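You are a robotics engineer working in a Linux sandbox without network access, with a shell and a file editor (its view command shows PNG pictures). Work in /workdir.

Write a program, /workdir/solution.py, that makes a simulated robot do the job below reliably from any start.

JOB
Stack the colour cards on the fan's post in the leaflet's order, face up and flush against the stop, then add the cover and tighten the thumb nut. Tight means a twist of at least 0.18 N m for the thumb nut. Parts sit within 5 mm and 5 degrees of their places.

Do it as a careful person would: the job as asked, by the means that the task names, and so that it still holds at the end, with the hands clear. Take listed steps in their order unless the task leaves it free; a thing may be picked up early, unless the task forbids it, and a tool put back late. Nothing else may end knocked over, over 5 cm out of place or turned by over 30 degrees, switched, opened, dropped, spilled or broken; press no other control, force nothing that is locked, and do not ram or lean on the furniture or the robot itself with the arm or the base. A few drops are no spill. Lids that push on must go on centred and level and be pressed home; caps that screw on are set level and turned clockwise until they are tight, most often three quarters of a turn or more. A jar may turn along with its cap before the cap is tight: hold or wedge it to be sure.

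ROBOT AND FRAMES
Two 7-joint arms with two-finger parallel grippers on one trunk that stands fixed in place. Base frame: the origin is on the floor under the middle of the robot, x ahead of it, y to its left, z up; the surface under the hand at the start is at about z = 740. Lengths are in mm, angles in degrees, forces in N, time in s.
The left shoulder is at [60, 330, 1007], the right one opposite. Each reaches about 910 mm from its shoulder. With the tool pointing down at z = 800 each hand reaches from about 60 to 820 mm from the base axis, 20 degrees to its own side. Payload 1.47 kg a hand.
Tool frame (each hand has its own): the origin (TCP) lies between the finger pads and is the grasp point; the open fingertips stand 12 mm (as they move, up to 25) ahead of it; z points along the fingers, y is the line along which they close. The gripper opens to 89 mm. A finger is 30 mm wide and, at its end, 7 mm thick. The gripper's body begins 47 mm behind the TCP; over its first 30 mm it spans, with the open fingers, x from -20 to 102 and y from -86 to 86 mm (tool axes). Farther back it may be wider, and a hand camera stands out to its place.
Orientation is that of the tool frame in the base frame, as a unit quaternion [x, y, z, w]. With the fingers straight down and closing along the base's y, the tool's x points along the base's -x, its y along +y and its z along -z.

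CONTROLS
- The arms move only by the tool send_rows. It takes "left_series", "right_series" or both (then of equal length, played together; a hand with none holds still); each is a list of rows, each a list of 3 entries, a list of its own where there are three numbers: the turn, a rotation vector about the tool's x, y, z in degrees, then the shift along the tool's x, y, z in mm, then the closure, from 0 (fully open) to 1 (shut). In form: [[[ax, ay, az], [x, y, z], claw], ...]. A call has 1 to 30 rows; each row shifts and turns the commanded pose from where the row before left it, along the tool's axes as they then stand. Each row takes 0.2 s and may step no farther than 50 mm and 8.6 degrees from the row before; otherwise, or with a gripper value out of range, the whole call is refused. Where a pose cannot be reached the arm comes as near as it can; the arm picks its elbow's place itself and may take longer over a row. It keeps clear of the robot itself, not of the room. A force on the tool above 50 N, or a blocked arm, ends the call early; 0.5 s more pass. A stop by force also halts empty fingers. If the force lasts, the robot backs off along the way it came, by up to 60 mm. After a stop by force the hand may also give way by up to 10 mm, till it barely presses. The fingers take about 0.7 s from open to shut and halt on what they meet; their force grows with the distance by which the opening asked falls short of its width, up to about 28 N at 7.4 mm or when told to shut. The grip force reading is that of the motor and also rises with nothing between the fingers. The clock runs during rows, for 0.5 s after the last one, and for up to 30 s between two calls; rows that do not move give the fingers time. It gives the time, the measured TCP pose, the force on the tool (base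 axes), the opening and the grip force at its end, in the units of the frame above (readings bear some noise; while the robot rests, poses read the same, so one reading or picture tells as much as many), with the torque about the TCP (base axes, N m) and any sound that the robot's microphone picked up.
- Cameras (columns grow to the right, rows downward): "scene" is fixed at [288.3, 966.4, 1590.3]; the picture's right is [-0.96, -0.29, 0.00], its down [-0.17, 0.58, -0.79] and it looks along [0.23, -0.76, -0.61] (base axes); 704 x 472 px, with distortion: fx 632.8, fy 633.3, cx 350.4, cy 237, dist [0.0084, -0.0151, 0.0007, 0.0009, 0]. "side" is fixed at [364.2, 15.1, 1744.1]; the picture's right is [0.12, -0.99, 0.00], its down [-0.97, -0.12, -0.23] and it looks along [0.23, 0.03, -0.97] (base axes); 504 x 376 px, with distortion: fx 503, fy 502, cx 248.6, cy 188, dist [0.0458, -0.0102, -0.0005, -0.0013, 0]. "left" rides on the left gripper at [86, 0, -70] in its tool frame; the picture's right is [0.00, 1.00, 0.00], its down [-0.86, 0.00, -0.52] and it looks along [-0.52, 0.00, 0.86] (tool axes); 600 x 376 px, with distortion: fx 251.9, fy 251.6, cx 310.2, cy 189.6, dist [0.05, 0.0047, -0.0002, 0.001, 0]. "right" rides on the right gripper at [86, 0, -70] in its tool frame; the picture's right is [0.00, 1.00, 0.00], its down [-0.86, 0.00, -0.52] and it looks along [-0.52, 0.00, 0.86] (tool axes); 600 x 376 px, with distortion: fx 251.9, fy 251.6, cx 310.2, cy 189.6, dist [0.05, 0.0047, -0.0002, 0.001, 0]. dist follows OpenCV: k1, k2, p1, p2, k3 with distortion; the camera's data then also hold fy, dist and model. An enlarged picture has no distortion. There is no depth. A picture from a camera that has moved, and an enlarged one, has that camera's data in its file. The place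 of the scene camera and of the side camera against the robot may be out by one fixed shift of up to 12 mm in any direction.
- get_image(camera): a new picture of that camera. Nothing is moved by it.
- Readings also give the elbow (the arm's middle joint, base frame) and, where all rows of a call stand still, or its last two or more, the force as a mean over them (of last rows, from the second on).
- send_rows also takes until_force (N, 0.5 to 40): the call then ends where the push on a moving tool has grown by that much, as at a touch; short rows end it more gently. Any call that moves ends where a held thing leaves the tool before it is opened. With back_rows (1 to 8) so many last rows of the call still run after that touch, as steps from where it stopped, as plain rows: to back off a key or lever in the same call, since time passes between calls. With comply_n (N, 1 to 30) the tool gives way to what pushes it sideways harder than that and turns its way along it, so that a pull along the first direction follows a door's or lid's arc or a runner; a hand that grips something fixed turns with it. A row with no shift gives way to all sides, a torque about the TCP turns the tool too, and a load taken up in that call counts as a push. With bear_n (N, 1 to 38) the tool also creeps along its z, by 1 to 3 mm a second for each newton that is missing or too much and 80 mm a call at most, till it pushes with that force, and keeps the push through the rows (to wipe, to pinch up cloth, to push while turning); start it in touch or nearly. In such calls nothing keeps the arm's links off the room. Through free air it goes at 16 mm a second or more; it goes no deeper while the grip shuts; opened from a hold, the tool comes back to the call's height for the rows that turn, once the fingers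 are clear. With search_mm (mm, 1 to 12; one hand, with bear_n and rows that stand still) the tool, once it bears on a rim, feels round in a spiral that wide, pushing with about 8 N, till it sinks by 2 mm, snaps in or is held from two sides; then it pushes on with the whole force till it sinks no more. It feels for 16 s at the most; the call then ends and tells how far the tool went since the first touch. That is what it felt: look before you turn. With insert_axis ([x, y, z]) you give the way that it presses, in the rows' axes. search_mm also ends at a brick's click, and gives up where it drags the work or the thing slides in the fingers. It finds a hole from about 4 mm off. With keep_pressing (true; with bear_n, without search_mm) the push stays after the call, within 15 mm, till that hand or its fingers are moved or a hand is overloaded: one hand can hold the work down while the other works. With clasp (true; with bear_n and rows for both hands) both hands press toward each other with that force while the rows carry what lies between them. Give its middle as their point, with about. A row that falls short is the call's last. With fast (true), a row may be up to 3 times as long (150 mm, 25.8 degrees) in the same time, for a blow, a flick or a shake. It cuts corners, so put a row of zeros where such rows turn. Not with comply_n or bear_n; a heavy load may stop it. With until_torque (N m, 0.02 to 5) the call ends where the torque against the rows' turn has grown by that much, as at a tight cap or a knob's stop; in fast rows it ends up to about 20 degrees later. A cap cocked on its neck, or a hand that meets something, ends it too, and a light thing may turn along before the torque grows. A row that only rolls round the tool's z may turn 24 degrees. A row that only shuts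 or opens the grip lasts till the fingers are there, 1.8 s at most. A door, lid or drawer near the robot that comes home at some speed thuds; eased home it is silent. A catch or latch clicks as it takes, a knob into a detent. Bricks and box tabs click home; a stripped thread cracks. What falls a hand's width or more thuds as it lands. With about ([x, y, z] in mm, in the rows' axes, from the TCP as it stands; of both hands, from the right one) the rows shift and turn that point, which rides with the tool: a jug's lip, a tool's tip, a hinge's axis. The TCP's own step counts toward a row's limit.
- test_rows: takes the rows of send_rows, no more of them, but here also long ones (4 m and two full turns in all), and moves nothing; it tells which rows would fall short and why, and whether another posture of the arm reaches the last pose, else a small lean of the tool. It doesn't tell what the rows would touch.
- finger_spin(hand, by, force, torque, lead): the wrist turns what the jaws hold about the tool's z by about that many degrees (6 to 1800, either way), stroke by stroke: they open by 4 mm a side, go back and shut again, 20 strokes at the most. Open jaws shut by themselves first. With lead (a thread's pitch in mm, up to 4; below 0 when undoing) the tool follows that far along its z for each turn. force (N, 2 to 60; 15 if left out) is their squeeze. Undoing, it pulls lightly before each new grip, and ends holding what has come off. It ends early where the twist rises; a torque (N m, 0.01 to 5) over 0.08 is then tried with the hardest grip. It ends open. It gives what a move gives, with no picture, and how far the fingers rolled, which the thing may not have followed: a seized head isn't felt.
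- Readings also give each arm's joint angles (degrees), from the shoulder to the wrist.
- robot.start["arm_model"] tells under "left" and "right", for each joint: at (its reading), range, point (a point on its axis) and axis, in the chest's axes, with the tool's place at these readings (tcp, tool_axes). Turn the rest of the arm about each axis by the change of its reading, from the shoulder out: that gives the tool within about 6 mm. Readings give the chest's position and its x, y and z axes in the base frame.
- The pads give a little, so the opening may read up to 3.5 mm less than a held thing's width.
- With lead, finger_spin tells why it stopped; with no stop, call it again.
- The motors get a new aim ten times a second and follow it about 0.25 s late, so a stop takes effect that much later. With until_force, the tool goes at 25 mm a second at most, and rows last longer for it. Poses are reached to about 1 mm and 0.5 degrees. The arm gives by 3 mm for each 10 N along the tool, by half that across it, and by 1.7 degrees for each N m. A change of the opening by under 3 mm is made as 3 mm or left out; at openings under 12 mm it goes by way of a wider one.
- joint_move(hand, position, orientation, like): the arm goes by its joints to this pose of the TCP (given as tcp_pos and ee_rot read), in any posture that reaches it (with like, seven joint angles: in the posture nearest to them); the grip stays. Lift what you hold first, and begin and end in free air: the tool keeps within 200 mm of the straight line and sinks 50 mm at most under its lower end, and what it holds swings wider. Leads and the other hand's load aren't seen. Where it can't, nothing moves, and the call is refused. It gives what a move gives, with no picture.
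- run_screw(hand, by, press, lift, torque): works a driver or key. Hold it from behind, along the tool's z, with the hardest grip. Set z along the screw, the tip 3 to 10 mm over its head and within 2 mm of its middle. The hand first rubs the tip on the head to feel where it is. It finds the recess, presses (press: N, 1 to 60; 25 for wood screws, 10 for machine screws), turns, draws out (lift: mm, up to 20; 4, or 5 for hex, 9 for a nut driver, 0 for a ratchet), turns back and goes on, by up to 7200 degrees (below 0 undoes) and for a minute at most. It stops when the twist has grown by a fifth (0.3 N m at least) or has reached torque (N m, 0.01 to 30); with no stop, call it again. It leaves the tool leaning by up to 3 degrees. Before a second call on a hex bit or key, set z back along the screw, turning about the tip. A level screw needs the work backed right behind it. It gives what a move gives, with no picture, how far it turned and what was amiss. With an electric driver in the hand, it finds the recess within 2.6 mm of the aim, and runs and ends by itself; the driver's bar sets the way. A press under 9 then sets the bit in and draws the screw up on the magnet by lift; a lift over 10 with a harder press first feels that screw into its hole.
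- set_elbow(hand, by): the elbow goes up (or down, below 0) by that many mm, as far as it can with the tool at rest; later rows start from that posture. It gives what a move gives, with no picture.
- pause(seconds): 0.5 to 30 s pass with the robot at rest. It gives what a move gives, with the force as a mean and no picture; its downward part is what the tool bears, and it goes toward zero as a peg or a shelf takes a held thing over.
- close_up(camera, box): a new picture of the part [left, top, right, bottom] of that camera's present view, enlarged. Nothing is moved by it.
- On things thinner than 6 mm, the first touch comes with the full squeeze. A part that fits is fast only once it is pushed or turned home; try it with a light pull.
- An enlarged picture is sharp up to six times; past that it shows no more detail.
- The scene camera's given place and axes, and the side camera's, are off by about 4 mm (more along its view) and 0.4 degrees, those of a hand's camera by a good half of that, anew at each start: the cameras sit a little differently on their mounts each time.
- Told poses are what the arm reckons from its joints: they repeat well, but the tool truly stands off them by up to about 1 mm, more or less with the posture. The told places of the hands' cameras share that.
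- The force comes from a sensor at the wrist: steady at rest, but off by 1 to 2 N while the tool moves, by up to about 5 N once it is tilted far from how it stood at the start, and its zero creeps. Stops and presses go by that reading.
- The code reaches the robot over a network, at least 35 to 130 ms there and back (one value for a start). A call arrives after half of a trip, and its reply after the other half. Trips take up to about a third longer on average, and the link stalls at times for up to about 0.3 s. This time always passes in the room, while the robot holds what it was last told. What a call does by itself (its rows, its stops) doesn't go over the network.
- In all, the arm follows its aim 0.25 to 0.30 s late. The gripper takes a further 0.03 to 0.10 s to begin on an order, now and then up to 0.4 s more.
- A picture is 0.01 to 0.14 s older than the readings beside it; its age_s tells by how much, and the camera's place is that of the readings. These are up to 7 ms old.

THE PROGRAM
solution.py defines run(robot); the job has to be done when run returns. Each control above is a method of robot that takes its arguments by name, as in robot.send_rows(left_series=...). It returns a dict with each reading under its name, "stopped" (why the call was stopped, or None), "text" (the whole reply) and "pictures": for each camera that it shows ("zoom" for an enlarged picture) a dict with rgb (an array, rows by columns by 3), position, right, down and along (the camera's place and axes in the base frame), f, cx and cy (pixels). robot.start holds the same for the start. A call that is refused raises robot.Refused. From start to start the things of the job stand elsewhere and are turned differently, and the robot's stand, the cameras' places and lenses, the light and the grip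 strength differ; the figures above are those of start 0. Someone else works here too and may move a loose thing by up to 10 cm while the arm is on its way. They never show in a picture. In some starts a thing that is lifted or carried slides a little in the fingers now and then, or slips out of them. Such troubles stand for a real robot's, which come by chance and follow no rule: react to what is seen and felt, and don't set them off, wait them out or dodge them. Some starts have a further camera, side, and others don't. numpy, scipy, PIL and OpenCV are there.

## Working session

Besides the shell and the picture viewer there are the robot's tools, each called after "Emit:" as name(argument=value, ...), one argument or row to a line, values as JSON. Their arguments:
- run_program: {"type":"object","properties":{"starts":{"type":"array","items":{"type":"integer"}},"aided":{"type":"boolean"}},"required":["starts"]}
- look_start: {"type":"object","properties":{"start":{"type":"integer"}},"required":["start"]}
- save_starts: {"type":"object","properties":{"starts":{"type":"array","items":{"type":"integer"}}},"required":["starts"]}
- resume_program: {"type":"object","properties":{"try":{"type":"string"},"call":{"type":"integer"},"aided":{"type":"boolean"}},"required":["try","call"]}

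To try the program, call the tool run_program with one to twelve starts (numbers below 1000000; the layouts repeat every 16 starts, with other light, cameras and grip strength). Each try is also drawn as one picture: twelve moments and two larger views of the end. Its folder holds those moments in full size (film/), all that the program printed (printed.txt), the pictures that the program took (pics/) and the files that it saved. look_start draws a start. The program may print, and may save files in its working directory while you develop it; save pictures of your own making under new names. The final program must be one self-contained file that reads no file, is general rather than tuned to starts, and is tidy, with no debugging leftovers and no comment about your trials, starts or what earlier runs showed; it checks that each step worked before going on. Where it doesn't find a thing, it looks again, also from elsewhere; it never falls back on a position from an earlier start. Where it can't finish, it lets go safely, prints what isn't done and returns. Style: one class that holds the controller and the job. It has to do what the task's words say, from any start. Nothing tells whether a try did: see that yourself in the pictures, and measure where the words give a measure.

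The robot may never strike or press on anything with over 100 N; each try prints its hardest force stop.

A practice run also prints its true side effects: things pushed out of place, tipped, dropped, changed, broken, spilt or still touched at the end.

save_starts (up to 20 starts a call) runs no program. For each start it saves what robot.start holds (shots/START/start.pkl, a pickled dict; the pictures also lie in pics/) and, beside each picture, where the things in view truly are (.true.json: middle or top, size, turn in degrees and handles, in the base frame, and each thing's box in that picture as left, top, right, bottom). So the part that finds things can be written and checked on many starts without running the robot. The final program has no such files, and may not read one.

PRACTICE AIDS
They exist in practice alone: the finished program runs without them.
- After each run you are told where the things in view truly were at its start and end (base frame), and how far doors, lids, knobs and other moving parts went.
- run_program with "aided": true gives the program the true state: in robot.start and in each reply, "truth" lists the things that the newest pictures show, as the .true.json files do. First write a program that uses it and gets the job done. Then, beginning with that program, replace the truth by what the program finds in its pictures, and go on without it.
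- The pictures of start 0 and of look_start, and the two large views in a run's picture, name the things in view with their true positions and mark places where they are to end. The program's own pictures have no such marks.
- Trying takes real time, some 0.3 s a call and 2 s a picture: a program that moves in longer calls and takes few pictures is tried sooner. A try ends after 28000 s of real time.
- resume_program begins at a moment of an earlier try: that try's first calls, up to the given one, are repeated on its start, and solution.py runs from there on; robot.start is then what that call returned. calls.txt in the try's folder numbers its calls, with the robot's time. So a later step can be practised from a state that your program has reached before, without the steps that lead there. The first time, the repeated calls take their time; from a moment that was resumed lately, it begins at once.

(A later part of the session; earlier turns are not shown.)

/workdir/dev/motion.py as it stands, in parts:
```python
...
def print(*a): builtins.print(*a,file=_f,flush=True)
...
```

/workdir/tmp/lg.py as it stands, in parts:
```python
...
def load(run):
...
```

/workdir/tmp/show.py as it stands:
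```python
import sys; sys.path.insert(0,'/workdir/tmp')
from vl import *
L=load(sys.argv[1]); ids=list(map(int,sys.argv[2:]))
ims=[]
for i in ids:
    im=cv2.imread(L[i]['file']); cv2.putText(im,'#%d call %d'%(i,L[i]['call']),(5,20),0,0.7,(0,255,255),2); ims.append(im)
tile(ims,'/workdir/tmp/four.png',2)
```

```bash
cd /workdir; sed -n 288,405p src/g_job.py
```

```text
        self.jaws(hand, 0)
        self.travel(hand, self.lifted(touch))
        if not self.move(hand, raised(touch, -8), 2.0, until_force=3):
            ways = [1] * 4 + [-1] * 8 + [1] * 4
            self.bear(hand, [([0, 0, 0], [2.5 * way, -0.6 * downhill, 0]) for way in ways], 6)
        self.rise(hand)

    def shove(self, card):
        """Pushes a card along by its end, to where the fingers have room beside it."""
        def cost(shift):
            pose = flat @ frame((shift, 0, self.fan[2, 3] - 7 - flat[2, 3]))
            grips = [pose @ card_grip(back) for back in (40, 78)]
            return abs(shift) + 3 * min(self.crowding(card, grip) for grip in grips)

        flat, strokes = level(card["pose"]), []
        for way, end in ((1, -140), (-1, 20)):
            shift = min(way * np.arange(30, 160, 10), key=cost)
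            edge = apply(inverse(flat) @ card["pose"], [(end, y, -2) for y in range(-20, 21)])
            for yaw, aside in itertools.product((90, -90), range(-21, 22, 7)):
                met = edge[np.abs(edge[:, 1] - aside) < 13, 2]
                tips = max(met.max() - 2, edge[:, 2].min() + 0.5) + tip_reach(0)
                strokes.append((cost(shift) / 2 + abs(aside), [
                    flat @ tool((edge[20, 0] + along, aside, tips), yaw)
                    for along in np.linspace(-18 * way, shift - 8 * way, 8)]))
        hand, (start, *_, end) = self.easiest(card, strokes)
        self.jaws(hand, 0)
        self.travel(hand, self.lifted(start))
        if not self.move(hand, start, 4.0, until_force=3):
            self.move(hand, raised(self.aim[hand], 1.5))
        stroke = end[:3, 3] - start[:3, 3]
        self.move(hand, frame(stroke) @ self.aim[hand], 5.0, until_force=4)
        self.move(hand, frame(-5 * unit(stroke)) @ self.aim[hand])
        self.rise(hand)

    def make_room(self, card):
        """Brings a card that has come to lie awkwardly to where it can be gripped."""
        view = self.look_down(middle_of(card["pose"])[:3, 3], 90, 180)
        if view is None or self.sight_card(view[0], card):
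            if is_steep(card["pose"]):
                self.let_down(card)
            else:
                self.shove(card)
            self.find_card(card)

    def take_card(self, hand, card, grip):
        """Grips a card by its long edges and lifts it; gives its pose in the hand, or None."""
        self.jaws(hand, 48)
        self.move(hand, card["pose"] @ grip, 4.0, until_force=4)
        self.jaws(hand, 28)
        held = inverse(self.pose(hand)) @ card["pose"]
        if self.taken_at is None or apart(card["pose"], self.seat()) > 100:
            self.taken_at = self.pose(hand)
        if self.holds(hand, CARD_WIDTH):
            self.rise(hand, 1.6 * tilt(card["pose"]))
        if self.holds(hand, CARD_WIDTH):
            return held
        self.jaws(hand, 48)
        self.rise(hand)
        return None

    def card_in_hand(self, hand, held):
        """A held card's pose in the hand as it is now, or None if it is not there."""
        if not self.holds(hand, CARD_WIDTH):
            return None
        picture, guess = self.look(hand), self.pose(hand) @ held
        for spread, tries in (((1, 0.5, 2.5, 1, 1.5, 0.4), 12), ((4, 1, 5, 5, 10, 1), 80)):
            result = best_fit([picture], card_edges, guess, spread, tries)
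            if is_card(result) and result["score"] > 0.8:
                break
        return inverse(self.pose(hand)) @ result["pose"] if is_card(result) else held

    def beside_post(self, hand, held):
        """Where to hold a card's hole, off the post, so that the camera sees the post past it."""
        camera = apply(inverse(self.start_pose[hand]), self.start["pictures"][hand]["position"])
        eye = apply(inverse(held), camera)
        back = 28 + (28 - eye[0]) * 24 / eye[2]
        return (-back, 0) if apply(held, (back, 0, -24))[0] < camera[0] else (0, 32)

    def thread(self, hand, held):
        """Puts a held card's hole over the post and lowers it; False if the card is lost."""
        def holding_at(height, shift):
            return self.fan @ frame((*shift, height + 2), UP * STOP_GAP) @ inverse(held)

        for shift in NUDGES:
            self.travel(hand, holding_at(POST_HEIGHT + 22, self.beside_post(hand, held)))
            if (held := self.card_in_hand(hand, held)) is None:
                return False
            if not self.sight_post(hand):
                continue
            self.move(hand, holding_at(POST_HEIGHT + 18, shift))
            self.settle(hand, holding_at(POST_HEIGHT + 5, shift))
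            before, held = held, self.card_in_hand(hand, held)
            if held is None:
                return False
            if apart(before, held) > 0.5:
                self.settle(hand, holding_at(POST_HEIGHT + 5, shift))
            tips = apply(inverse(held), [(x, 0, tip_reach(CARD_WIDTH)) for x in (-15, 15)])
            lowest = self.stack_height() + max(0.5, -tips[:, 2].min() - 0.5)
            if self.move(hand, holding_at(max(lowest, POST_HEIGHT - 7), shift), 2.0, until_force=5):
                self.move(hand, holding_at(lowest, (0, 0)), 5.0, until_force=5)
            if not self.holds(hand, CARD_WIDTH):
                return False
            underside = apply(inverse(self.fan) @ self.pose(hand) @ held, (0, 0, -2))[2]
            if underside < max(lowest + 2, POST_HEIGHT - 5):
                return True
        raise RuntimeError("a card's hole would not go onto the post")

    def add_card(self, card):
        """Brings a card onto the post, from wherever it is moved or falls meanwhile."""
        tried, misses = [], 0
        for _ in range(20):
            if self.on_post(card["pose"]):
                return
            hand, back, grip = self.choose_grip(card, tried)
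            if misses > 2 or is_steep(card["pose"]) or self.crowding(card, card["pose"] @ grip):
                misses = 0
                self.make_room(card)
                continue
```

```bash
cd /workdir; grep -n "start_nut" runs/033_start101/out.txt | head; awk '/fetch_nut \[/{f=1} f' runs/033_start101/out.txt | cut -c1-220 | sed -n 1,140p
```

```text
358: start_nut [left <-0.1 -0.6 19.0 h104.9 t178.8>] t=447
361: start_nut -> False nut<563.0 78.9 760.3 h29.7 t1.1> gap -45.3 TRUE nut [577.0, 116.0, 759.0] y-175.0 t180
413: start_nut [left <0.9 0.1 19.2 h89.5 t179.4>] t=581
fetch_nut [] t=395
 find_nut [0] t=395
  #78 left
   #79 left zoom
   .fit_nut -> fit<616.1 63.1 803.7 h90.8 t76.9> s0.70 [0.59 0.   0.91 0.  ] v1.00
   .fit_nut -> fit<616.2 62.3 803.4 h-89.2 t77.0> s0.71 [0.62 0.   0.87 0.  ] v1.00
   #80 left zoom
   .fit_nut -> fit<495.8 57.8 760.0 h30.4 t1.0> s0.95 [0.98 0.85 0.   0.  ] v1.00
  spot_nut[left pic [549.55  88.84]] -> True
  nut_grip[0] -> [left <495.8 57.8 779.3 h89.6 t180.0>]
   #81 left zoom
   #82 left zoom
   .fit_nut -> fit<495.8 59.1 761.0 h120.0 t0.8> s0.97 [0.99 0.9  0.   0.  ] v1.00
  measure_nut[left <495.8 57.8 779.3 h89.6 t180.0>] -> True nut<495.8 59.1 761.0 h120.0 t0.8> gap -44.7 TRUE nut [496.0, 60.0, 759.0] y10.0 t0
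 find_nut -> None nut<495.8 59.1 761.0 h120.0 t0.8> gap -44.7 TRUE nut [496.0, 60.0, 759.0] y10.0 t0
 nut_grip[0] -> [left <495.8 59.1 780.2 h89.6 t180.0>]
 take_nut[left <495.8 59.1 780.2 h89.6 t180.0>] -> None
 find_nut [1] t=424
  #83 left
   #84 left zoom
   .fit_nut -> fit<562.3 78.5 761.6 h120.1 t1.1> s0.92 [0.94 0.85 0.   0.  ] v1.00
  spot_nut[left pic [495.75 109.05]] -> True
  nut_grip[1] -> [left <562.3 78.5 780.9 h119.6 t180.0>]
   #85 left zoom
   #86 left zoom
   .fit_nut -> fit<563.0 78.9 760.3 h29.7 t1.1> s0.94 [0.97 0.85 0.   0.  ] v1.00
  measure_nut[left <562.3 78.5 780.9 h119.6 t180.0>] -> True nut<563.0 78.9 760.3 h29.7 t1.1> gap -45.3 TRUE nut [563.0, 80.0, 759.0] y11.0 t0
 find_nut -> None nut<563.0 78.9 760.3 h29.7 t1.1> gap -45.3 TRUE nut [563.0, 80.0, 759.0] y11.0 t0
 nut_grip[1] -> [left <563.0 78.9 779.6 h134.6 t180.0>]
 take_nut[left <563.0 78.9 779.6 h134.6 t180.0>] -> <-0.1 -0.6 19.0 h104.9 t178.8>
 start_nut [left <-0.1 -0.6 19.0 h104.9 t178.8>] t=447
  ** DROP 9 at 6/6 <631.3 136.4 853.3 h89.5 t180.0> TRUE nut [577.0, 116.0, 759.0] y-175.0 t180
  nut_in_hand[left <-0.1 -0.6 19.0 h104.9 t178.8>] -> None
 start_nut -> False nut<563.0 78.9 760.3 h29.7 t1.1> gap -45.3 TRUE nut [577.0, 116.0, 759.0] y-175.0 t180
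 find_nut [2] t=450
  #87 left
   #88 left zoom
   .fit_nut -> fit<577.5 112.7 754.9 h150.1 t178.7> s0.91 [0.91 0.8  0.97 0.  ] v1.00
  spot_nut[left pic [563.01 128.94]] -> True
  nut_grip[2] -> [left <569.0 112.8 778.2 h179.6 t160.0>]
   #89 left zoom
   #90 left zoom
   .fit_nut -> fit<577.1 114.9 758.0 h120.0 t179.7> s0.90 [0.98 0.57 0.93 0.  ] v1.00
  measure_nut[left <569.0 112.8 778.2 h179.6 t160.0>] -> True nut<577.1 114.9 758.0 h120.0 t179.7> gap -47.6 TRUE nut [577.0, 116.0, 759.0] y-175.0 t180
 find_nut -> None nut<577.1 114.9 758.0 h120.0 t179.7> gap -47.6 TRUE nut [577.0, 116.0, 759.0] y-175.0 t180
 nut_grip[2] -> [left <568.6 115.0 781.3 h179.6 t160.0>]
 take_nut[left <568.6 115.0 781.3 h179.6 t160.0>] -> <-0.2 0.4 24.8 h61.2 t19.7>
 lay_nut [left <-0.2 0.4 24.8 h61.2 t19.7>] t=479
  ! 488.7 left at <529.6 135.6 776.1 h-44.7 t113.9> aim <529.4 135.1 765.4 h-45.0 t114.0> op 25.7 F [0.4, 0.4, -0.1] stopped in row 8 (left hand): the force on the tool changed by as much as was asked; the commanded pose
 lay_nut -> None nut<545.2 119.2 765.9 h-132.7 t0.0> gap -39.7 TRUE nut [546.0, 123.0, 764.0] y45.0 t90
 find_nut [3] t=491
  #91 left
   #92 left zoom
   .fit_nut -> fit<624.1 197.0 800.5 h-83.0 t125.8> s0.43 [0.41 0.49 0.44 0.  ] v1.00
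   .fit_nut -> fit<624.5 196.2 800.0 h-24.1 t87.3> s0.59 [0.59 0.   0.61 0.  ] v1.00
   #93 left zoom
   .fit_nut -> fit<546.9 120.9 765.5 h45.4 t89.5> s0.94 [0.91 0.   0.99 0.  ] v1.00
  spot_nut[left pic [545.22 169.23]] -> True
  nut_grip[3] -> [left <541.9 125.8 783.7 h-44.6 t180.0>]
   #94 left zoom
   #95 left zoom
   .fit_nut -> fit<546.7 120.9 764.1 h45.2 t90.2> s0.94 [0.94 0.45 0.5  0.  ] v1.00
  measure_nut[left <541.9 125.8 783.7 h-44.6 t180.0>] -> True nut<546.7 120.9 764.1 h45.2 t90.2> gap -41.6 TRUE nut [546.0, 123.0, 764.0] y45.0 t90
 find_nut -> None nut<546.7 120.9 764.1 h45.2 t90.2> gap -41.6 TRUE nut [546.0, 123.0, 764.0] y45.0 t90
 nut_grip[3] -> [left <541.7 125.9 782.3 h-44.8 t180.0>]
 take_nut[left <541.7 125.9 782.3 h-44.8 t180.0>] -> <6.9 -0.4 17.6 h-89.9 t89.6>
 lay_nut [left <6.9 -0.4 17.6 h-89.9 t89.6>] t=534
  ! 538.4 left at <532.8 130.9 780.2 h-45.0 t130.0> aim <532.2 131.2 761.2 h-45.0 t130.0> op 23.9 F [0.3, 0.9, -0.2] stopped in row 4 (left hand): the force on the tool changed by as much as was asked; the commanded pose
 lay_nut -> None nut<545.8 118.6 774.2 h46.1 t0.0> gap -31.5 TRUE nut [538.0, 128.0, 759.0] y71.0 t0
 find_nut [4] t=541
  #96 left
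   #97 left zoom
   .fit_nut -> fit<622.3 202.1 801.0 h-33.2 t69.1> s0.48 [0.43 0.44 0.82 0.  ] v1.00
   .fit_nut -> fit<619.6 203.6 800.3 h-177.8 t79.7> s0.76 [0.79 0.   0.72 0.  ] v1.00
   #98 left zoom
   .fit_nut -> fit<537.9 126.0 760.9 h30.3 t1.0> s0.94 [0.96 0.9  0.   0.  ] v1.00
  spot_nut[left pic [545.77 168.58]] -> True
  nut_grip[4] -> [left <537.9 126.0 780.2 h89.6 t180.0>]
   #99 left zoom
   #100 left zoom
   .fit_nut -> fit<537.9 126.6 761.0 h0.0 t0.5> s0.98 [0.99 0.95 0.   0.  ] v1.00
  measure_nut[left <537.9 126.0 780.2 h89.6 t180.0>] -> True nut<537.9 126.6 761.0 h0.0 t0.5> gap -44.6 TRUE nut [538.0, 128.0, 759.0] y71.0 t0
 find_nut -> None nut<537.9 126.6 761.0 h0.0 t0.5> gap -44.6 TRUE nut [538.0, 128.0, 759.0] y71.0 t0
 nut_grip[4] -> [left <537.9 126.6 780.3 h89.6 t180.0>]
 take_nut[left <537.9 126.6 780.3 h89.6 t180.0>] -> <0.9 0.1 19.2 h89.5 t179.4>
 start_nut [left <0.9 0.1 19.2 h89.5 t179.4>] t=581
   #101 left zoom
   .best_fit -> fit<629.7 136.3 826.6 h-0.0 t0.7> s0.87 [0.98 0.95 0.   0.  ] v0.69
  nut_in_hand[left <0.9 0.1 19.2 h89.5 t179.4>] -> <0.9 -0.3 19.7 h89.5 t179.3>
   #102 left zoom
   .best_fit -> fit<630.5 178.6 761.2 h89.6 t0.0> s1.00 [1. 1. 0. 0.] v1.00
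  sight_post[left] -> True fan<630.5 178.6 761.1 h89.6 t0.0> TRUE back [630.0, 120.0, 779.0] y-90.0 t0
   #103 left zoom
   .best_fit -> fit<630.3 136.4 823.5 h0.4 t1.2> s0.85 [0.98 0.9  0.   0.  ] v0.72
  nut_in_hand[left <0.9 -0.3 19.7 h89.5 t179.3>] -> <1.0 -0.5 23.3 h89.5 t178.9>
   #104 left zoom
   .best_fit -> fit<628.8 181.7 761.1 h89.6 t0.0> s0.70 [0.68 0.77 0.   0.  ] v1.00
  sight_post[left] -> True fan<628.8 181.7 761.1 h89.6 t0.0> TRUE back [685.0, 114.0, 791.0] y-24.0 t2
   #105 left zoom
   .best_fit -> fit<628.6 139.6 827.6 h-0.2 t2.6> s0.79 [0.93 0.75 0.   0.  ] v0.73
  nut_in_hand[left <1.0 -0.5 23.3 h89.5 t178.9>] -> <1.3 0.0 23.0 h89.5 t177.5>
   #106 left zoom
   .best_fit -> fit<627.2 182.5 761.1 h89.6 t0.0> s0.41 [0.4  0.43 0.   0.  ] v1.00
   find_fan [[right]] t=609
     #107 right
     .fit_fan -> fit<629.7 179.6 761.1 h90.1 t0.0> s0.21 [0.28 0.03 0.   0.  ] v1.00
    measure_fan[[right]] -> False fan<628.8 181.7 761.1 h89.6 t0.0> TRUE back [509.0, 533.0, 903.0] y33.0 t4
    #108 right
    #109 right
    #110 right
    #111 right
! 640.2 left at <542.2 122.6 824.8 h89.5 t178.5> aim <537.8 125.6 810.2 h89.5 t179.7> op 23.6 F [-2.4, 0.2, 20.3]  [] J [2.6, 22.0, 22.2, 115.5, -13.1, 43.6, 122.1]
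! 642.3 left at <542.1 122.7 825.0 h89.5 t178.7> aim <537.8 125.6 780.2 h89.5 t179.7> op 23.9 F [-0.2, 0.8, -0.5] stopped in row 2 (left hand): the force on the tool changed by as much as was asked; the commanded pose no
END t=650 calls=436 cpu=106
```

```bash
cd /workdir; cat src/a_geom.py src/b_shapes.py
```

```text
"""Puts a colour fan together: the cards in the leaflet's order, the cover, then the thumb nut.

Things are found by fitting their known outlines to the cameras' pictures; heights are felt.
"""

import itertools

import cv2
import numpy as np
from scipy.optimize import linear_sum_assignment
from scipy.spatial.transform import Rotation

UP = np.array([0.0, 0.0, 1.0])
SIDES = {"left": 1.0, "right": -1.0}
TABLE = 740.0
FULL_OPENING = 88.7
EASY_SPAN = 638.0  # the wrist's distance from the shoulder that leaves the arm some room
CARD_COUNT = 9  # the cover included
CARD_WIDTH, CARD_THICKNESS = 40.0, 4.0
NUT_WIDTH, NUT_FOOT = 26.0, 8.5  # its collar ends NUT_FOOT below the middle of its head
POST_HEIGHT = 46.0
STOP_THICKNESS = 7.0
STOP_GAP = 1.5  # degrees by which a card is kept off the stop on its way down the post
TWIST = 0.25  # N m, with a margin over the 0.18 that counts as tight
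NUDGES = ((0, 0), (0, 0), (1.4, 0), (-1.4, 0), (0, 1.4), (0, -1.4), (0, 0), (0, 0))


# Geometry. A pose is a 4 x 4 matrix; lengths are in mm and angles in degrees.

def frame(shift=(0, 0, 0), turn=(0, 0, 0)):
    pose = np.eye(4)
    pose[:3, :3] = Rotation.from_rotvec(np.array(turn, float), degrees=True).as_matrix()
    pose[:3, 3] = shift
    return pose


def turn_of(pose):
    return Rotation.from_matrix(pose[:3, :3]).as_rotvec(degrees=True)


def inverse(pose):
    return np.linalg.inv(pose)


def apply(pose, points):
    return np.asarray(points, float) @ pose[:3, :3].T + pose[:3, 3]


def wrap(angle):
    return (angle + 180.0) % 360.0 - 180.0


def heading(pose):
    return np.degrees(np.arctan2(pose[1, 0], pose[0, 0]))


def tilt(pose):
    return np.degrees(np.arccos(np.clip(pose[2, 2], -1.0, 1.0)))


def unit(vector):
    return vector / np.linalg.norm(vector)


def apart(one, other):
    return np.linalg.norm(one[:3, 3] - other[:3, 3])


def level(pose):
    return frame(pose[:3, 3], UP * heading(pose))


def raised(pose, by):
    return frame(UP * by) @ pose


def tool(position, yaw, lean=0.0):
    """A hand pointing down, its x along yaw; a positive lean points the fingers that way too."""
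    return frame(position, UP * yaw) @ frame(turn=(0, -lean, 0)) @ frame(turn=(180, 0, 0))


def unrolled(pose):
    """A hand's pose, turned so that the fingers close along a level line."""
    return tool(pose[:3, 3], heading(pose), np.degrees(np.arcsin(pose[2, 0])))


def tip_reach(opening):
    """How far the fingertips stand ahead of the TCP."""
    return np.interp(opening, [24, 38, 46, 56, 70, 88.7], [24.8, 24.4, 23.5, 21.8, 18.5, 12.0])


def card_grip(back, lean=0.0):
    """A hand's pose in a card's frame: back from the hole, the fingertips well past the card."""
    tips = tool((-back, 0, -8.5 + 14 * np.sin(np.radians(abs(lean)))), 0, lean)
    return tips @ frame(-UP * tip_reach(CARD_WIDTH))


def nut_hold(place, yaw):
    """A hand's pose round an upright nut, with the fingertips at the lower edge of its head."""
    return tool(place + UP * (tip_reach(NUT_WIDTH) - 5.5), yaw)


def finger_points(opening):
    """For each finger, points in the tool frame that fill it."""
    tip = tip_reach(opening)
    slices = [(tip, 8), (0, 14), (-20, 26), (-47, 42)]
    return [np.array([(x, side * (opening / 2 + out), z) for z, thick in slices
                      for x in np.arange(-15, 16, 5) for out in np.linspace(0, thick, 4)])
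            for side in (1, -1)]


def project(picture, points):
    """The pixels at which base-frame points appear; far outside for points behind the camera."""
    axes = np.array([picture["right"], picture["down"], picture["along"]])
    seen = (np.asarray(points, float) - picture["position"]) @ axes.T
    depth = np.maximum(seen[..., 2], 1e-3)
    x, y = seen[..., 0] / depth, seen[..., 1] / depth
    k1, k2, p1, p2, k3 = picture.get("dist", np.zeros(5))
    x, y = np.clip(x, -4, 4), np.clip(y, -4, 4)
    r2 = np.minimum(x * x + y * y, 2.5)
    gain = 1 + r2 * (k1 + r2 * (k2 + r2 * k3))
    u = x * gain + 2 * p1 * x * y + p2 * (r2 + 2 * x * x)
    v = y * gain + 2 * p2 * x * y + p1 * (r2 + 2 * y * y)
    return np.stack([picture["cx"] + picture["f"] * u,
                     picture["cy"] + picture.get("fy", picture["f"]) * v], -1)


def in_view(picture, pixels, margin=2):
    """Which pixels lie inside the picture and clear of the fingers."""
    rows, columns = picture["rgb"].shape[:2]
    inside = ((pixels >= margin) & (pixels <= [columns - 1 - margin, rows - 1 - margin])).all(-1)
    if "fingers" in picture:
        whole = np.where(inside[..., None], pixels, 0).astype(int)
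        inside &= picture["fingers"][whole[..., 1], whole[..., 0]] == 0
    return inside


def sample(picture, pixels):
    """The slightly smoothed colours at a table of pixels."""
    if "smooth" not in picture:
        picture["smooth"] = cv2.GaussianBlur(picture["rgb"].astype(np.float32), (0, 0), 0.6)
    return cv2.remap(picture["smooth"], pixels.astype(np.float32), None, cv2.INTER_LINEAR,
                     borderMode=cv2.BORDER_REPLICATE)


def grid(xs, ys, z=0.0):
    x, y = np.meshgrid(xs, ys)
    return np.stack([x, y, np.full(x.shape, z)], -1)


# The things' shapes. Each function takes the camera's place in the thing's own frame and gives
# the edges that show from there, as rows of: point, direction, number of the feature, and the
# depth of a wall under the edge, whose foot may show more clearly than the edge itself.

def line(start, end, feature=0, step=4.0):
    start, end = np.array(start, float), np.array(end, float)
    length = np.linalg.norm(end - start)
    count = max(2, round(length / step))
    points = start + np.outer((np.arange(count) + 0.5) / count, end - start)
    return np.c_[points, np.tile((*(end - start) / length, feature, 0), (count, 1))]


def arc(radius, z, count, feature=0, start=0.0, end=360.0):
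    angle = np.radians(start + (end - start) * (np.arange(count) + 0.5) / count)
    cos, sin, way = np.cos(angle), np.sin(angle), np.sign(end - start)
    return np.c_[radius * cos, radius * sin, np.full(count, z), -way * sin, way * cos,
                 np.tile((0, feature, 0), (count, 1))]


def polygon(corners, z, feature=0, step=4.0):
    ends = zip(corners, corners[1:] + corners[:1])
    return np.vstack([line((*a, z), (*b, z), feature, step) for a, b in ends])


def facing(edges, eye):
    """Which walls under these edges face the camera; the material lies left of an edge."""
    return np.einsum("ij,ij->i", np.cross(edges[:, 3:6], UP), eye - edges[:, :3]) > 0


def slab(rim, depth, eye):
    return np.c_[rim[:, :7], depth * facing(rim, eye)]


CARD_RIM = np.vstack([
    line((-136, -20, 2), (0, -20, 2)), line((0, 20, 2), (-136, 20, 2)),
    arc(19.9, 2, 24, 1, -90, 90), line((-140, 16, 2), (-140, -16, 2), 2, 3.0)])
HOLE_RIM = arc(3.45, 2, 24, 3)
PLATE_RIM = polygon([(-144, -28), (24, -28), (24, 28), (-144, 28)], 0)


def card_edges(eye):
    """A card; the origin is the middle of its hole and x points to its round end."""
    return np.vstack([slab(CARD_RIM, CARD_THICKNESS, eye), HOLE_RIM])


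def flanks(radius, low, high, eye, feature, step):
    """The two straight edges of an upright cylinder; none when it is seen from above."""
    away = np.hypot(eye[0], eye[1])
    if away < 0.25 * abs(eye[2] - high) or away < 2 * radius:
        return np.zeros((0, 8))
    angles = np.arctan2(eye[1], eye[0]) + np.array([-1, 1]) * np.arccos(radius / away)
    return np.vstack([line((x, y, low), (x, y, high), feature, step)
                      for x, y in radius * np.c_[np.cos(angles), np.sin(angles)]])


def post_edges(eye):
    """The top of the post; the origin is where it stands on the fan's back."""
    return np.vstack([arc(2.97, POST_HEIGHT - 1.5, 24), arc(2.0, POST_HEIGHT, 20, 1),
                      flanks(2.97, POST_HEIGHT - 8, POST_HEIGHT - 2, eye, 0, 1.0)])


def fan_edges(eye):
    """The fan's back with its post; it lies in its frame as a card does."""
    post = post_edges(eye)
    post[:, 6] = 1
    return np.vstack([slab(PLATE_RIM, 6.0, eye), post])


NUT_RIMS = arc(12.8, 5.5, 40), arc(12.8, -5.5, 40)
NUT_COLLAR = np.vstack([arc(8.0, -8.5, 32, 2), arc(8.0, -5.5, 32, 2)])
NUT_HOLES = arc(3.6, 5.5, 20, 1), arc(3.6, -8.5, 20, 1)
NUT_PLAN = np.vstack([arc(12.8, 0, 36), arc(3.6, 0, 8)])


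def nut_edges(eye):
    """The thumb nut; the origin is the middle of its knurled head, and the collar is below it."""
    top, bottom = NUT_RIMS
    collar = np.vstack([NUT_COLLAR[facing(NUT_COLLAR, eye)], flanks(8, -8.5, -5.5, eye, 2, 1.0)])
    if eye[2] > -5.5:
        points = collar[:, :3]
        past = points + (eye - points) * (-5.5 - points[:, 2:]) / (eye[2] - points[:, 2:])
        collar = collar[np.hypot(past[:, 0], past[:, 1]) > 13.2]
    parts = [top[facing(top, eye) | (eye[2] > 5.5)], bottom[facing(bottom, eye) | (eye[2] < -5.5)],
             flanks(12.8, -5, 5, eye, 0, 2.0), collar]
    if abs(eye[2]) > 0.3 * np.linalg.norm(eye):
        parts.append(NUT_HOLES[int(eye[2] < 0)])
    return np.vstack(parts)


# The leaflet is an A3 sheet that leans back on the table; its steps fill a grid of five columns.
SHEET_LEAN = 60.0
STEP_LEFT, STEP_WIDTH, STEP_TOPS = -200.0, 80.4, (267.5, 181.5)
SHEET_RIM = np.vstack([
    polygon([(-210, 0), (210, 0), (210, 297), (-210, 297)], 0, 0, 8.0),
    polygon([(47.6, 20.2), (194, 20.2), (194, 69.4), (47.6, 69.4)], 0, 1)])


def sheet_edges(_eye):
    """The leaflet; the origin is the middle of its lower edge."""
    return SHEET_RIM
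```

```bash
cd /workdir; python3 - <<'E'
import json
L=json.load(open('runs/033_start101/log.json'))
for i in range(99,108):
    l=L[i]; print(i,l['call'],l['time'],l['tcp'],l['op'],[(t['name'],t['centre'],t.get('tilt')) for t in l['truth'] if 'nut' in t['name'] or 'back' in t['name']])
E
sed -n '385,412p' runs/033_start101/calls.txt | cut -c1-260; ls runs/033_start101
```

```text
99 380 565.6 [537.9, 125.7, 852.5] 60.5 [('thumb nut', [538.0, 128.0, 759.0], 0), ('fan back', [630.0, 120.0, 779.0], 0)]
100 382 568.3 [537.5, 126.3, 853.0] 60.5 [('thumb nut', [538.0, 128.0, 759.0], 0), ('fan back', [630.0, 120.0, 779.0], 0)]
101 390 582.6 [629.9, 135.4, 846.3] 23.9 [('thumb nut', [630.0, 138.0, 825.0], 1), ('fan back', [630.0, 120.0, 779.0], 0)]
102 391 582.6 [629.9, 135.4, 846.3] 23.9 [('thumb nut', [630.0, 138.0, 826.0], 1), ('fan back', [630.0, 120.0, 779.0], 0)]
103 402 595.7 [630.8, 135.4, 846.8] 23.9 [('thumb nut', [630.0, 138.0, 822.0], 2), ('fan back', [685.0, 114.0, 791.0], 2)]
104 403 595.7 [630.8, 135.4, 846.8] 23.9 [('thumb nut', [630.0, 138.0, 822.0], 2), ('fan back', [685.0, 114.0, 791.0], 2)]
105 414 609.3 [628.6, 138.4, 850.6] 23.9 [('thumb nut', [628.0, 141.0, 826.0], 3), ('fan back', [679.0, 170.0, 794.0], 3)]
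106 415 609.3 [628.6, 138.4, 850.6] 23.9 [('thumb nut', [628.0, 141.0, 826.0], 3), ('fan back', [679.0, 170.0, 794.0], 3)]
107 420 617.9 [628.5, 115.9, 867.8] 88.7 [('thumb nut', [460.0, 502.0, 936.0], 4), ('fan back', [509.0, 533.0, 903.0], 4)]
385 578.3 s send_rows
386 579.5 s send_rows
387 580.7 s send_rows
388 581.9 s send_rows
389 582.6 s send_rows
390 582.7 s close_up
391 582.9 s close_up
392 584.0 s send_rows
393 584.8 s send_rows
394 585.6 s send_rows
395 586.4 s send_rows
396 589.5 s send_rows
397 590.3 s send_rows
398 591.4 s pause
399 592.4 s pause
400 594.9 s send_rows
401 595.7 s send_rows
402 595.8 s close_up
403 596.0 s close_up
404 597.1 s send_rows
405 597.9 s send_rows
406 598.9 s pause
407 599.7 s send_rows
408 600.5 s send_rows
409 601.3 s send_rows
410 604.4 s send_rows
411 606.0 s send_rows
412 608.5 s send_rows
calls.txt
elbows.txt
film
film.png
log.json
out.txt
pics
printed.txt
solution.py
state_add_card_0.pkl
state_add_card_1.pkl
state_add_card_2.pkl
state_add_card_3.pkl
state_add_card_4.pkl
state_add_card_5.pkl
state_add_card_6.pkl
state_add_card_7.pkl
state_add_card_8.pkl
state_prepare_0.pkl
state_square_stack_8.pkl
state_stack_cards_9.pkl
```

```bash
cd /workdir; cp solution.py tmp/solution_fault_033.py; cat > solution.py <<'E'
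def run(robot):
    s = robot.start
    print(s['text'][:900])
    r = robot.get_image(camera='left')
    print([(t['name'], t['centre'], t.get('tilt')) for t in r['truth'] if 'nut' in t['name'] or 'back' in t['name']])
    robot.close_up(camera='left', box=[200, 120, 420, 300])
E
```

```text
(no output)
```

Emit:
resume_program(
  try="033_start101",
  call=396,
  aided=true,
)

```text
start 101: the program ran to its end; ended at 590 s after 2 calls; force stops 0; side effects: fan nut is still touched; picture: runs/034_start101/film.png
truly, at the start (base frame, mm): blue colour card middle [604.0, -105.0, 763.0], turned -90.0 degrees; teal colour card middle [676.0, 345.0, 763.0], turned -90.0 degrees; green colour card middle [748.0, -105.0, 763.0], turned -90.0 degrees; yellow colour card middle [532.0, 345.0, 763.0], turned -90.0 degrees; orange colour card middle [748.0, 345.0, 763.0], turned -90.0 degrees; red colour card middle [676.0, -105.0, 763.0], turned -90.0 degrees; pink colour card middle [604.0, 345.0, 763.0], turned -90.0 degrees; grey colour card middle [532.0, -105.0, 763.0], turned -90.0 degrees; fan cover middle [735.0, 120.0, 763.0], turned -90.0 degrees; thumb nut middle [496.0, 60.0, 759.0], turned 10.0 degrees; fan back middle [630.0, 120.0, 779.0], turned -90.0 degrees; colour fan board middle [640.0, 120.0, 750.0], turned -90.0 degrees
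truly, at the end (base frame, mm): blue colour card middle [630.0, 120.0, 763.0], turned -90.0 degrees; teal colour card middle [630.0, 120.0, 767.0], turned -90.0 degrees; green colour card middle [630.0, 120.0, 771.0], turned -90.0 degrees; yellow colour card middle [630.0, 120.0, 775.0], turned -90.0 degrees; orange colour card middle [630.0, 120.0, 778.0], turned -90.0 degrees; red colour card middle [630.0, 120.0, 782.0], turned -90.0 degrees; pink colour card middle [630.0, 120.0, 786.0], turned -90.0 degrees; grey colour card middle [630.0, 120.0, 790.0], turned -90.0 degrees; fan cover middle [632.0, 120.0, 794.0], turned -89.0 degrees; thumb nut middle [628.0, 178.0, 814.0], turned 40.0 degrees; fan back middle [630.0, 120.0, 779.0], turned -90.0 degrees; colour fan board middle [640.0, 120.0, 750.0], turned -90.0 degrees; leaflet middle [961.0, 95.0, 873.0], turned -81.0 degrees
time: 589.5
left_tcp_pos: [630.1, 177.2, 838.3]
left_ee_rot: [0.988, 0.152, 0.001, -0.002]
left_contact_force: [-1.1, 0.4, 5.7]
left_moment: [-0.02, 0.14, 0.0]
left_opening: 23.9
left_grip_force: 27.2
left_joint angles: [-1.8, 32.5, 20.2, 96.3, -13.7, 53.6, 41.2]
left_elbow: [258.9, 318.1, 1228.0]
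right_tcp_pos: [460.3, -261.3, 960.6]
right_ee_rot: [0.708, 0.706, -0.001, 0.001]
right_contact_force: [-0.2, -0.1, -0.4]
right_moment: [0.03, -0.05, 0.01]
right_opening: 49.6
right_grip_force: 0.1
right_joint angles: [13.9, -11.5, -3.9, 130.3, -1.0, 61.2, -79.4]
right_elbow: [54.1, -335.0, 1305.0]
left joints allow a turn about the tool's z of: [240.0, -170.0]
chest position: [-0.1, 0.1, 1007.2]
chest axes: [[1.0, 0.0, 0.0001], [0.0, 1.0, 0.0], [-0.0001, 0.0, 1.0]]
[('thumb nut', [628.0, 178.0, 814.0], 0), ('fan back', [630.0, 120.0, 779.0], 0)]
```

```bash
cd /workdir; grep -h "start_nut -> True" runs/03[123]_*/out.txt | cut -c1-150 | head -50; grep -c "start_nut \[" runs/03[12]_*/out.txt | head -30; sed -n '393,402p' runs/033_start101/elbows.txt | cut -c1-200
```

```text
 start_nut -> True nut<579.9 80.3 811.0 h-71.5 t0.4> gap 5.8
 start_nut -> True nut<530.4 -19.9 810.6 h-72.1 t0.4> gap 5.7
 start_nut -> True nut<630.8 130.0 810.4 h108.1 t0.6> gap 5.0
 start_nut -> True nut<529.6 78.9 810.1 h47.8 t0.4> gap 4.8
 start_nut -> True nut<631.3 79.9 811.0 h122.5 t0.5> gap 5.7
 start_nut -> True nut<630.1 178.2 811.1 h48.1 t1.2> gap 5.9
 start_nut -> True nut<480.8 130.2 810.1 h168.2 t0.7> gap 5.1
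 start_nut -> True nut<629.7 29.2 810.9 h-102.1 t0.9> gap 6.7
 start_nut -> True nut<630.4 81.7 811.0 h-102.0 t0.5> gap 5.6
 start_nut -> True nut<579.7 80.9 810.0 h-102.1 t0.8> gap 5.0
 start_nut -> True nut<532.6 -20.7 811.0 h137.9 t0.1> gap 5.4
 start_nut -> True nut<531.1 -20.0 810.7 h-71.8 t1.0> gap 5.5
 start_nut -> True nut<629.7 80.6 808.8 h-161.8 t0.4> gap 4.5
 start_nut -> True nut<529.9 80.8 810.2 h137.7 t0.1> gap 5.1
 start_nut -> True nut<580.5 80.1 810.1 h168.2 t1.4> gap 4.8
 start_nut -> True nut<630.8 80.7 810.3 h-72.0 t1.0> gap 5.2
 start_nut -> True nut<632.3 128.7 811.8 h167.1 t0.9> gap 6.3
 start_nut -> True nut<580.0 79.9 809.8 h167.6 t0.5> gap 4.8
 start_nut -> True nut<530.3 79.2 810.4 h-12.0 t0.1> gap 5.3
 start_nut -> True nut<630.5 79.5 810.6 h-41.4 t0.8> gap 5.3
 start_nut -> True nut<581.3 79.6 810.6 h-102.2 t0.4> gap 5.5
 start_nut -> True nut<530.7 -19.8 811.3 h-41.5 t0.5> gap 6.2
 start_nut -> True nut<629.8 79.0 810.9 h-131.3 t0.9> gap 5.6
 start_nut -> True nut<630.2 129.3 810.8 h17.8 t0.2> gap 5.7
 start_nut -> True nut<631.4 79.5 811.7 h3.1 t0.6> gap 6.3 TRUE nut [631.0, 80.0, 810.0] y65.0 t0
 start_nut -> True nut<481.5 130.9 811.8 h-71.8 t0.4> gap 6.0 TRUE nut [480.0, 130.0, 810.0] y130.0 t0
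 start_nut -> True nut<630.3 30.2 810.5 h137.9 t0.6> gap 6.1 TRUE nut [631.0, 30.0, 810.0] y76.0 t0
 start_nut -> True nut<631.5 79.8 811.1 h168.0 t0.5> gap 5.4 TRUE nut [631.0, 80.0, 810.0] y-5.0 t0
 start_nut -> True nut<580.3 80.4 810.8 h-132.6 t1.2> gap 5.3 TRUE nut [581.0, 81.0, 810.0] y86.0 t0
 start_nut -> True nut<531.3 -19.8 810.2 h-131.9 t0.5> gap 5.2 TRUE nut [531.0, -19.0, 810.0] y-173.0 t0
 start_nut -> True nut<580.9 79.9 810.6 h-131.7 t0.7> gap 4.9 TRUE nut [581.0, 80.0, 809.0] y-94.0 t0
 start_nut -> True nut<530.2 -18.8 811.1 h-101.8 t0.7> gap 6.1 TRUE nut [531.0, -19.0, 810.0] y175.0 t0
 start_nut -> True nut<630.9 129.1 811.7 h-41.7 t1.0> gap 5.3 TRUE nut [631.0, 129.0, 810.0] y85.0 t0
 start_nut -> True nut<530.8 79.0 811.1 h-41.8 t0.6> gap 5.7 TRUE nut [531.0, 80.0, 810.0] y131.0 t0
runs/031_start64/out.txt:1
runs/031_start65/out.txt:1
runs/031_start66/out.txt:1
runs/031_start67/out.txt:1
runs/031_start68/out.txt:1
runs/031_start69/out.txt:1
runs/031_start70/out.txt:1
runs/031_start71/out.txt:1
runs/031_start72/out.txt:1
runs/031_start73/out.txt:1
runs/031_start74/out.txt:1
runs/031_start75/out.txt:1
runs/032_start110/out.txt:1
runs/032_start76/out.txt:2
runs/032_start77/out.txt:1
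runs/032_start78/out.txt:2
runs/032_start79/out.txt:1
runs/032_start80/out.txt:1
runs/032_start83/out.txt:1
runs/032_start84/out.txt:2
runs/032_start89/out.txt:1
runs/032_start90/out.txt:1
runs/032_start94/out.txt:1
runs/032_start95/out.txt:1
```

Emit:
resume_program(
  try="033_start101",
  call=397,
  aided=true,
)

```text
start 101: the program ran to its end; ended at 591 s after 2 calls; force stops 0; side effects: fan nut is still touched; picture: runs/035_start101/film.png
truly, at the start (base frame, mm): blue colour card middle [604.0, -105.0, 763.0], turned -90.0 degrees; teal colour card middle [676.0, 345.0, 763.0], turned -90.0 degrees; green colour card middle [748.0, -105.0, 763.0], turned -90.0 degrees; yellow colour card middle [532.0, 345.0, 763.0], turned -90.0 degrees; orange colour card middle [748.0, 345.0, 763.0], turned -90.0 degrees; red colour card middle [676.0, -105.0, 763.0], turned -90.0 degrees; pink colour card middle [604.0, 345.0, 763.0], turned -90.0 degrees; grey colour card middle [532.0, -105.0, 763.0], turned -90.0 degrees; fan cover middle [735.0, 120.0, 763.0], turned -90.0 degrees; thumb nut middle [496.0, 60.0, 759.0], turned 10.0 degrees; fan back middle [630.0, 120.0, 779.0], turned -90.0 degrees; colour fan board middle [640.0, 120.0, 750.0], turned -90.0 degrees
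truly, at the end (base frame, mm): blue colour card middle [630.0, 120.0, 763.0], turned -90.0 degrees; teal colour card middle [630.0, 120.0, 767.0], turned -90.0 degrees; green colour card middle [630.0, 120.0, 771.0], turned -90.0 degrees; yellow colour card middle [630.0, 120.0, 775.0], turned -90.0 degrees; orange colour card middle [630.0, 120.0, 778.0], turned -90.0 degrees; red colour card middle [630.0, 120.0, 782.0], turned -90.0 degrees; pink colour card middle [630.0, 120.0, 786.0], turned -90.0 degrees; grey colour card middle [630.0, 120.0, 790.0], turned -90.0 degrees; fan cover middle [632.0, 120.0, 794.0], turned -89.0 degrees; thumb nut middle [628.0, 178.0, 831.0], turned 40.0 degrees; fan back middle [630.0, 120.0, 779.0], turned -90.0 degrees; colour fan board middle [640.0, 120.0, 750.0], turned -90.0 degrees; leaflet middle [961.0, 95.0, 873.0], turned -81.0 degrees
time: 590.3
left_tcp_pos: [629.4, 177.7, 855.0]
left_ee_rot: [0.988, 0.152, 0.0, -0.003]
left_contact_force: [0.2, 0.3, -0.4]
left_moment: [-0.07, 0.04, -0.01]
left_opening: 23.9
left_grip_force: 27.2
left_joint angles: [-2.0, 31.0, 20.5, 95.6, -12.9, 55.8, 40.6]
left_elbow: [253.9, 318.1, 1233.0]
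right_tcp_pos: [460.3, -261.2, 960.5]
right_ee_rot: [0.708, 0.706, -0.001, 0.001]
right_contact_force: [-0.4, -0.2, -0.2]
right_moment: [0.03, -0.07, 0.02]
right_opening: 49.6
right_grip_force: 0.1
right_joint angles: [13.9, -11.5, -3.9, 130.3, -1.0, 61.2, -79.4]
right_elbow: [54.1, -335.0, 1305.0]
left joints allow a turn about the tool's z of: [240.0, -150.0]
chest position: [0.0, 0.1, 1007.2]
chest axes: [[1.0, 0.0, 0.0], [0.0, 1.0, 0.0], [0.0, 0.0, 1.0]]
[('thumb nut', [628.0, 178.0, 831.0], 0), ('fan back', [630.0, 120.0, 779.0], 0)]
```

Emit:
resume_program(
  try="033_start101",
  call=399,
  aided=true,
)

```text
start 101: the program ran to its end; ended at 593 s after 2 calls; force stops 0; side effects: fan nut is still touched; picture: runs/036_start101/film.png
truly, at the start (base frame, mm): blue colour card middle [604.0, -105.0, 763.0], turned -90.0 degrees; teal colour card middle [676.0, 345.0, 763.0], turned -90.0 degrees; green colour card middle [748.0, -105.0, 763.0], turned -90.0 degrees; yellow colour card middle [532.0, 345.0, 763.0], turned -90.0 degrees; orange colour card middle [748.0, 345.0, 763.0], turned -90.0 degrees; red colour card middle [676.0, -105.0, 763.0], turned -90.0 degrees; pink colour card middle [604.0, 345.0, 763.0], turned -90.0 degrees; grey colour card middle [532.0, -105.0, 763.0], turned -90.0 degrees; fan cover middle [735.0, 120.0, 763.0], turned -90.0 degrees; thumb nut middle [496.0, 60.0, 759.0], turned 10.0 degrees; fan back middle [630.0, 120.0, 779.0], turned -90.0 degrees; colour fan board middle [640.0, 120.0, 750.0], turned -90.0 degrees
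truly, at the end (base frame, mm): blue colour card middle [630.0, 120.0, 763.0], turned -90.0 degrees; teal colour card middle [630.0, 120.0, 767.0], turned -90.0 degrees; green colour card middle [630.0, 120.0, 771.0], turned -90.0 degrees; yellow colour card middle [630.0, 120.0, 775.0], turned -90.0 degrees; orange colour card middle [630.0, 120.0, 778.0], turned -90.0 degrees; red colour card middle [630.0, 120.0, 782.0], turned -90.0 degrees; pink colour card middle [630.0, 120.0, 786.0], turned -90.0 degrees; grey colour card middle [630.0, 120.0, 790.0], turned -90.0 degrees; fan cover middle [632.0, 120.0, 794.0], turned -89.0 degrees; thumb nut middle [628.0, 178.0, 831.0], turned 40.0 degrees; fan back middle [630.0, 120.0, 779.0], turned -90.0 degrees; colour fan board middle [640.0, 120.0, 750.0], turned -90.0 degrees; leaflet middle [961.0, 95.0, 873.0], turned -81.0 degrees
time: 592.4
left_tcp_pos: [629.9, 177.2, 855.6]
left_ee_rot: [0.988, 0.152, 0.001, -0.002]
left_contact_force: [0.3, 0.5, -0.1]
left_mean force: [0.27, 0.43, -0.1]
left_moment: [-0.09, 0.03, -0.01]
left_opening: 23.9
left_grip_force: 28.0
left_joint angles: [-1.9, 31.1, 20.5, 95.5, -12.9, 55.9, 40.7]
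left_elbow: [254.0, 318.0, 1233.0]
right_tcp_pos: [460.3, -261.2, 960.4]
right_ee_rot: [0.708, 0.707, -0.001, 0.001]
right_contact_force: [-0.2, -0.2, -0.3]
right_mean force: [-0.24, -0.18, -0.27]
right_moment: [0.03, -0.06, 0.01]
right_opening: 49.6
right_grip_force: 0.1
right_joint angles: [13.9, -11.5, -3.9, 130.3, -1.0, 61.2, -79.4]
right_elbow: [54.0, -335.0, 1304.9]
chest position: [0.0, 0.1, 1007.2]
chest axes: [[1.0, 0.0, 0.0], [0.0, 1.0, 0.0], [0.0, 0.0, 1.0]]
[('thumb nut', [628.0, 178.0, 831.0], 0), ('fan back', [630.0, 120.0, 779.0], 0)]
```

Emit:
resume_program(
  try="033_start101",
  call=400,
  aided=true,
)

```text
start 101: the program ran to its end; ended at 595 s after 2 calls; force stops 0; side effects: fan nut is still touched; picture: runs/037_start101/film.png
truly, at the start (base frame, mm): blue colour card middle [604.0, -105.0, 763.0], turned -90.0 degrees; teal colour card middle [676.0, 345.0, 763.0], turned -90.0 degrees; green colour card middle [748.0, -105.0, 763.0], turned -90.0 degrees; yellow colour card middle [532.0, 345.0, 763.0], turned -90.0 degrees; orange colour card middle [748.0, 345.0, 763.0], turned -90.0 degrees; red colour card middle [676.0, -105.0, 763.0], turned -90.0 degrees; pink colour card middle [604.0, 345.0, 763.0], turned -90.0 degrees; grey colour card middle [532.0, -105.0, 763.0], turned -90.0 degrees; fan cover middle [735.0, 120.0, 763.0], turned -90.0 degrees; thumb nut middle [496.0, 60.0, 759.0], turned 10.0 degrees; fan back middle [630.0, 120.0, 779.0], turned -90.0 degrees; colour fan board middle [640.0, 120.0, 750.0], turned -90.0 degrees
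truly, at the end (base frame, mm): blue colour card middle [630.0, 120.0, 763.0], turned -90.0 degrees; teal colour card middle [630.0, 120.0, 767.0], turned -90.0 degrees; green colour card middle [630.0, 120.0, 771.0], turned -90.0 degrees; yellow colour card middle [630.0, 120.0, 775.0], turned -90.0 degrees; orange colour card middle [630.0, 120.0, 778.0], turned -90.0 degrees; red colour card middle [630.0, 120.0, 782.0], turned -90.0 degrees; pink colour card middle [630.0, 120.0, 786.0], turned -90.0 degrees; grey colour card middle [630.0, 120.0, 790.0], turned -90.0 degrees; fan cover middle [632.0, 120.0, 794.0], turned -89.0 degrees; thumb nut middle [631.0, 134.0, 832.0], turned 112.0 degrees; fan back middle [630.0, 120.0, 779.0], turned -90.0 degrees; colour fan board middle [640.0, 120.0, 750.0], turned -90.0 degrees; leaflet middle [961.0, 95.0, 873.0], turned -81.0 degrees
time: 594.8
left_tcp_pos: [631.3, 135.2, 855.9]
left_ee_rot: [0.709, 0.705, -0.002, 0.0]
left_contact_force: [0.3, 0.8, 0.0]
left_moment: [-0.13, 0.01, -0.02]
left_opening: 23.9
left_grip_force: 27.2
left_joint angles: [12.9, 32.2, 7.2, 91.5, -4.3, 56.7, 111.1]
left_elbow: [253.9, 279.1, 1227.0]
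right_tcp_pos: [460.3, -261.2, 960.5]
right_ee_rot: [0.708, 0.706, -0.001, 0.001]
right_contact_force: [-0.3, -0.1, -0.2]
right_moment: [0.02, -0.06, 0.01]
right_opening: 49.6
right_grip_force: 0.1
right_joint angles: [13.9, -11.5, -3.9, 130.3, -1.0, 61.2, -79.4]
right_elbow: [54.1, -335.0, 1305.0]
left joints allow a turn about the tool's z of: [310.0, -70.0]
chest position: [0.0, 0.1, 1007.2]
chest axes: [[1.0, 0.0, 0.0], [0.0, 1.0, 0.0], [0.0, 0.0, 1.0]]
[('thumb nut', [631.0, 134.0, 832.0], 0), ('fan back', [630.0, 120.0, 779.0], 0)]
```

Emit:
resume_program(
  try="033_start101",
  call=401,
  aided=true,
)

```text
start 101: the program ran to its end; ended at 596 s after 2 calls; force stops 0; side effects: fan nut is still touched; picture: runs/038_start101/film.png
truly, at the start (base frame, mm): blue colour card middle [604.0, -105.0, 763.0], turned -90.0 degrees; teal colour card middle [676.0, 345.0, 763.0], turned -90.0 degrees; green colour card middle [748.0, -105.0, 763.0], turned -90.0 degrees; yellow colour card middle [532.0, 345.0, 763.0], turned -90.0 degrees; orange colour card middle [748.0, 345.0, 763.0], turned -90.0 degrees; red colour card middle [676.0, -105.0, 763.0], turned -90.0 degrees; pink colour card middle [604.0, 345.0, 763.0], turned -90.0 degrees; grey colour card middle [532.0, -105.0, 763.0], turned -90.0 degrees; fan cover middle [735.0, 120.0, 763.0], turned -90.0 degrees; thumb nut middle [496.0, 60.0, 759.0], turned 10.0 degrees; fan back middle [630.0, 120.0, 779.0], turned -90.0 degrees; colour fan board middle [640.0, 120.0, 750.0], turned -90.0 degrees
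truly, at the end (base frame, mm): blue colour card middle [630.0, 120.0, 763.0], turned -90.0 degrees; teal colour card middle [630.0, 120.0, 767.0], turned -90.0 degrees; green colour card middle [630.0, 120.0, 771.0], turned -90.0 degrees; yellow colour card middle [630.0, 120.0, 775.0], turned -90.0 degrees; orange colour card middle [630.0, 120.0, 778.0], turned -90.0 degrees; red colour card middle [630.0, 120.0, 782.0], turned -90.0 degrees; pink colour card middle [630.0, 120.0, 786.0], turned -90.0 degrees; grey colour card middle [630.0, 120.0, 790.0], turned -90.0 degrees; fan cover middle [632.0, 120.0, 794.0], turned -89.0 degrees; thumb nut middle [631.0, 134.0, 826.0], turned 112.0 degrees; fan back middle [630.0, 120.0, 779.0], turned -90.0 degrees; colour fan board middle [640.0, 120.0, 750.0], turned -90.0 degrees; leaflet middle [961.0, 95.0, 873.0], turned -81.0 degrees
time: 595.6
left_tcp_pos: [630.9, 134.8, 850.8]
left_ee_rot: [0.71, 0.705, -0.002, 0.001]
left_contact_force: [0.3, 0.3, 0.0]
left_moment: [-0.06, 0.03, -0.01]
left_opening: 23.9
left_grip_force: 27.2
left_joint angles: [12.9, 32.5, 7.2, 92.0, -4.4, 55.8, 111.1]
left_elbow: [254.9, 278.1, 1226.0]
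right_tcp_pos: [460.4, -261.2, 960.5]
right_ee_rot: [0.708, 0.706, -0.001, 0.001]
right_contact_force: [-0.1, -0.1, -0.3]
right_moment: [0.03, -0.04, 0.01]
right_opening: 49.6
right_grip_force: 0.1
right_joint angles: [13.9, -11.5, -3.9, 130.3, -1.0, 61.2, -79.4]
right_elbow: [54.1, -335.0, 1305.0]
left joints allow a turn about the tool's z of: [310.0, -70.0]
chest position: [0.0, 0.1, 1007.2]
chest axes: [[1.0, 0.0, 0.0], [0.0, 1.0, 0.0], [0.0, 0.0, 1.0]]
[('thumb nut', [631.0, 134.0, 826.0], 0), ('fan back', [630.0, 120.0, 779.0], 0)]
```

```bash
cd /workdir; python3 tmp/show.py runs/033_start101 101 102 103 104
```

```text
(no output)
```

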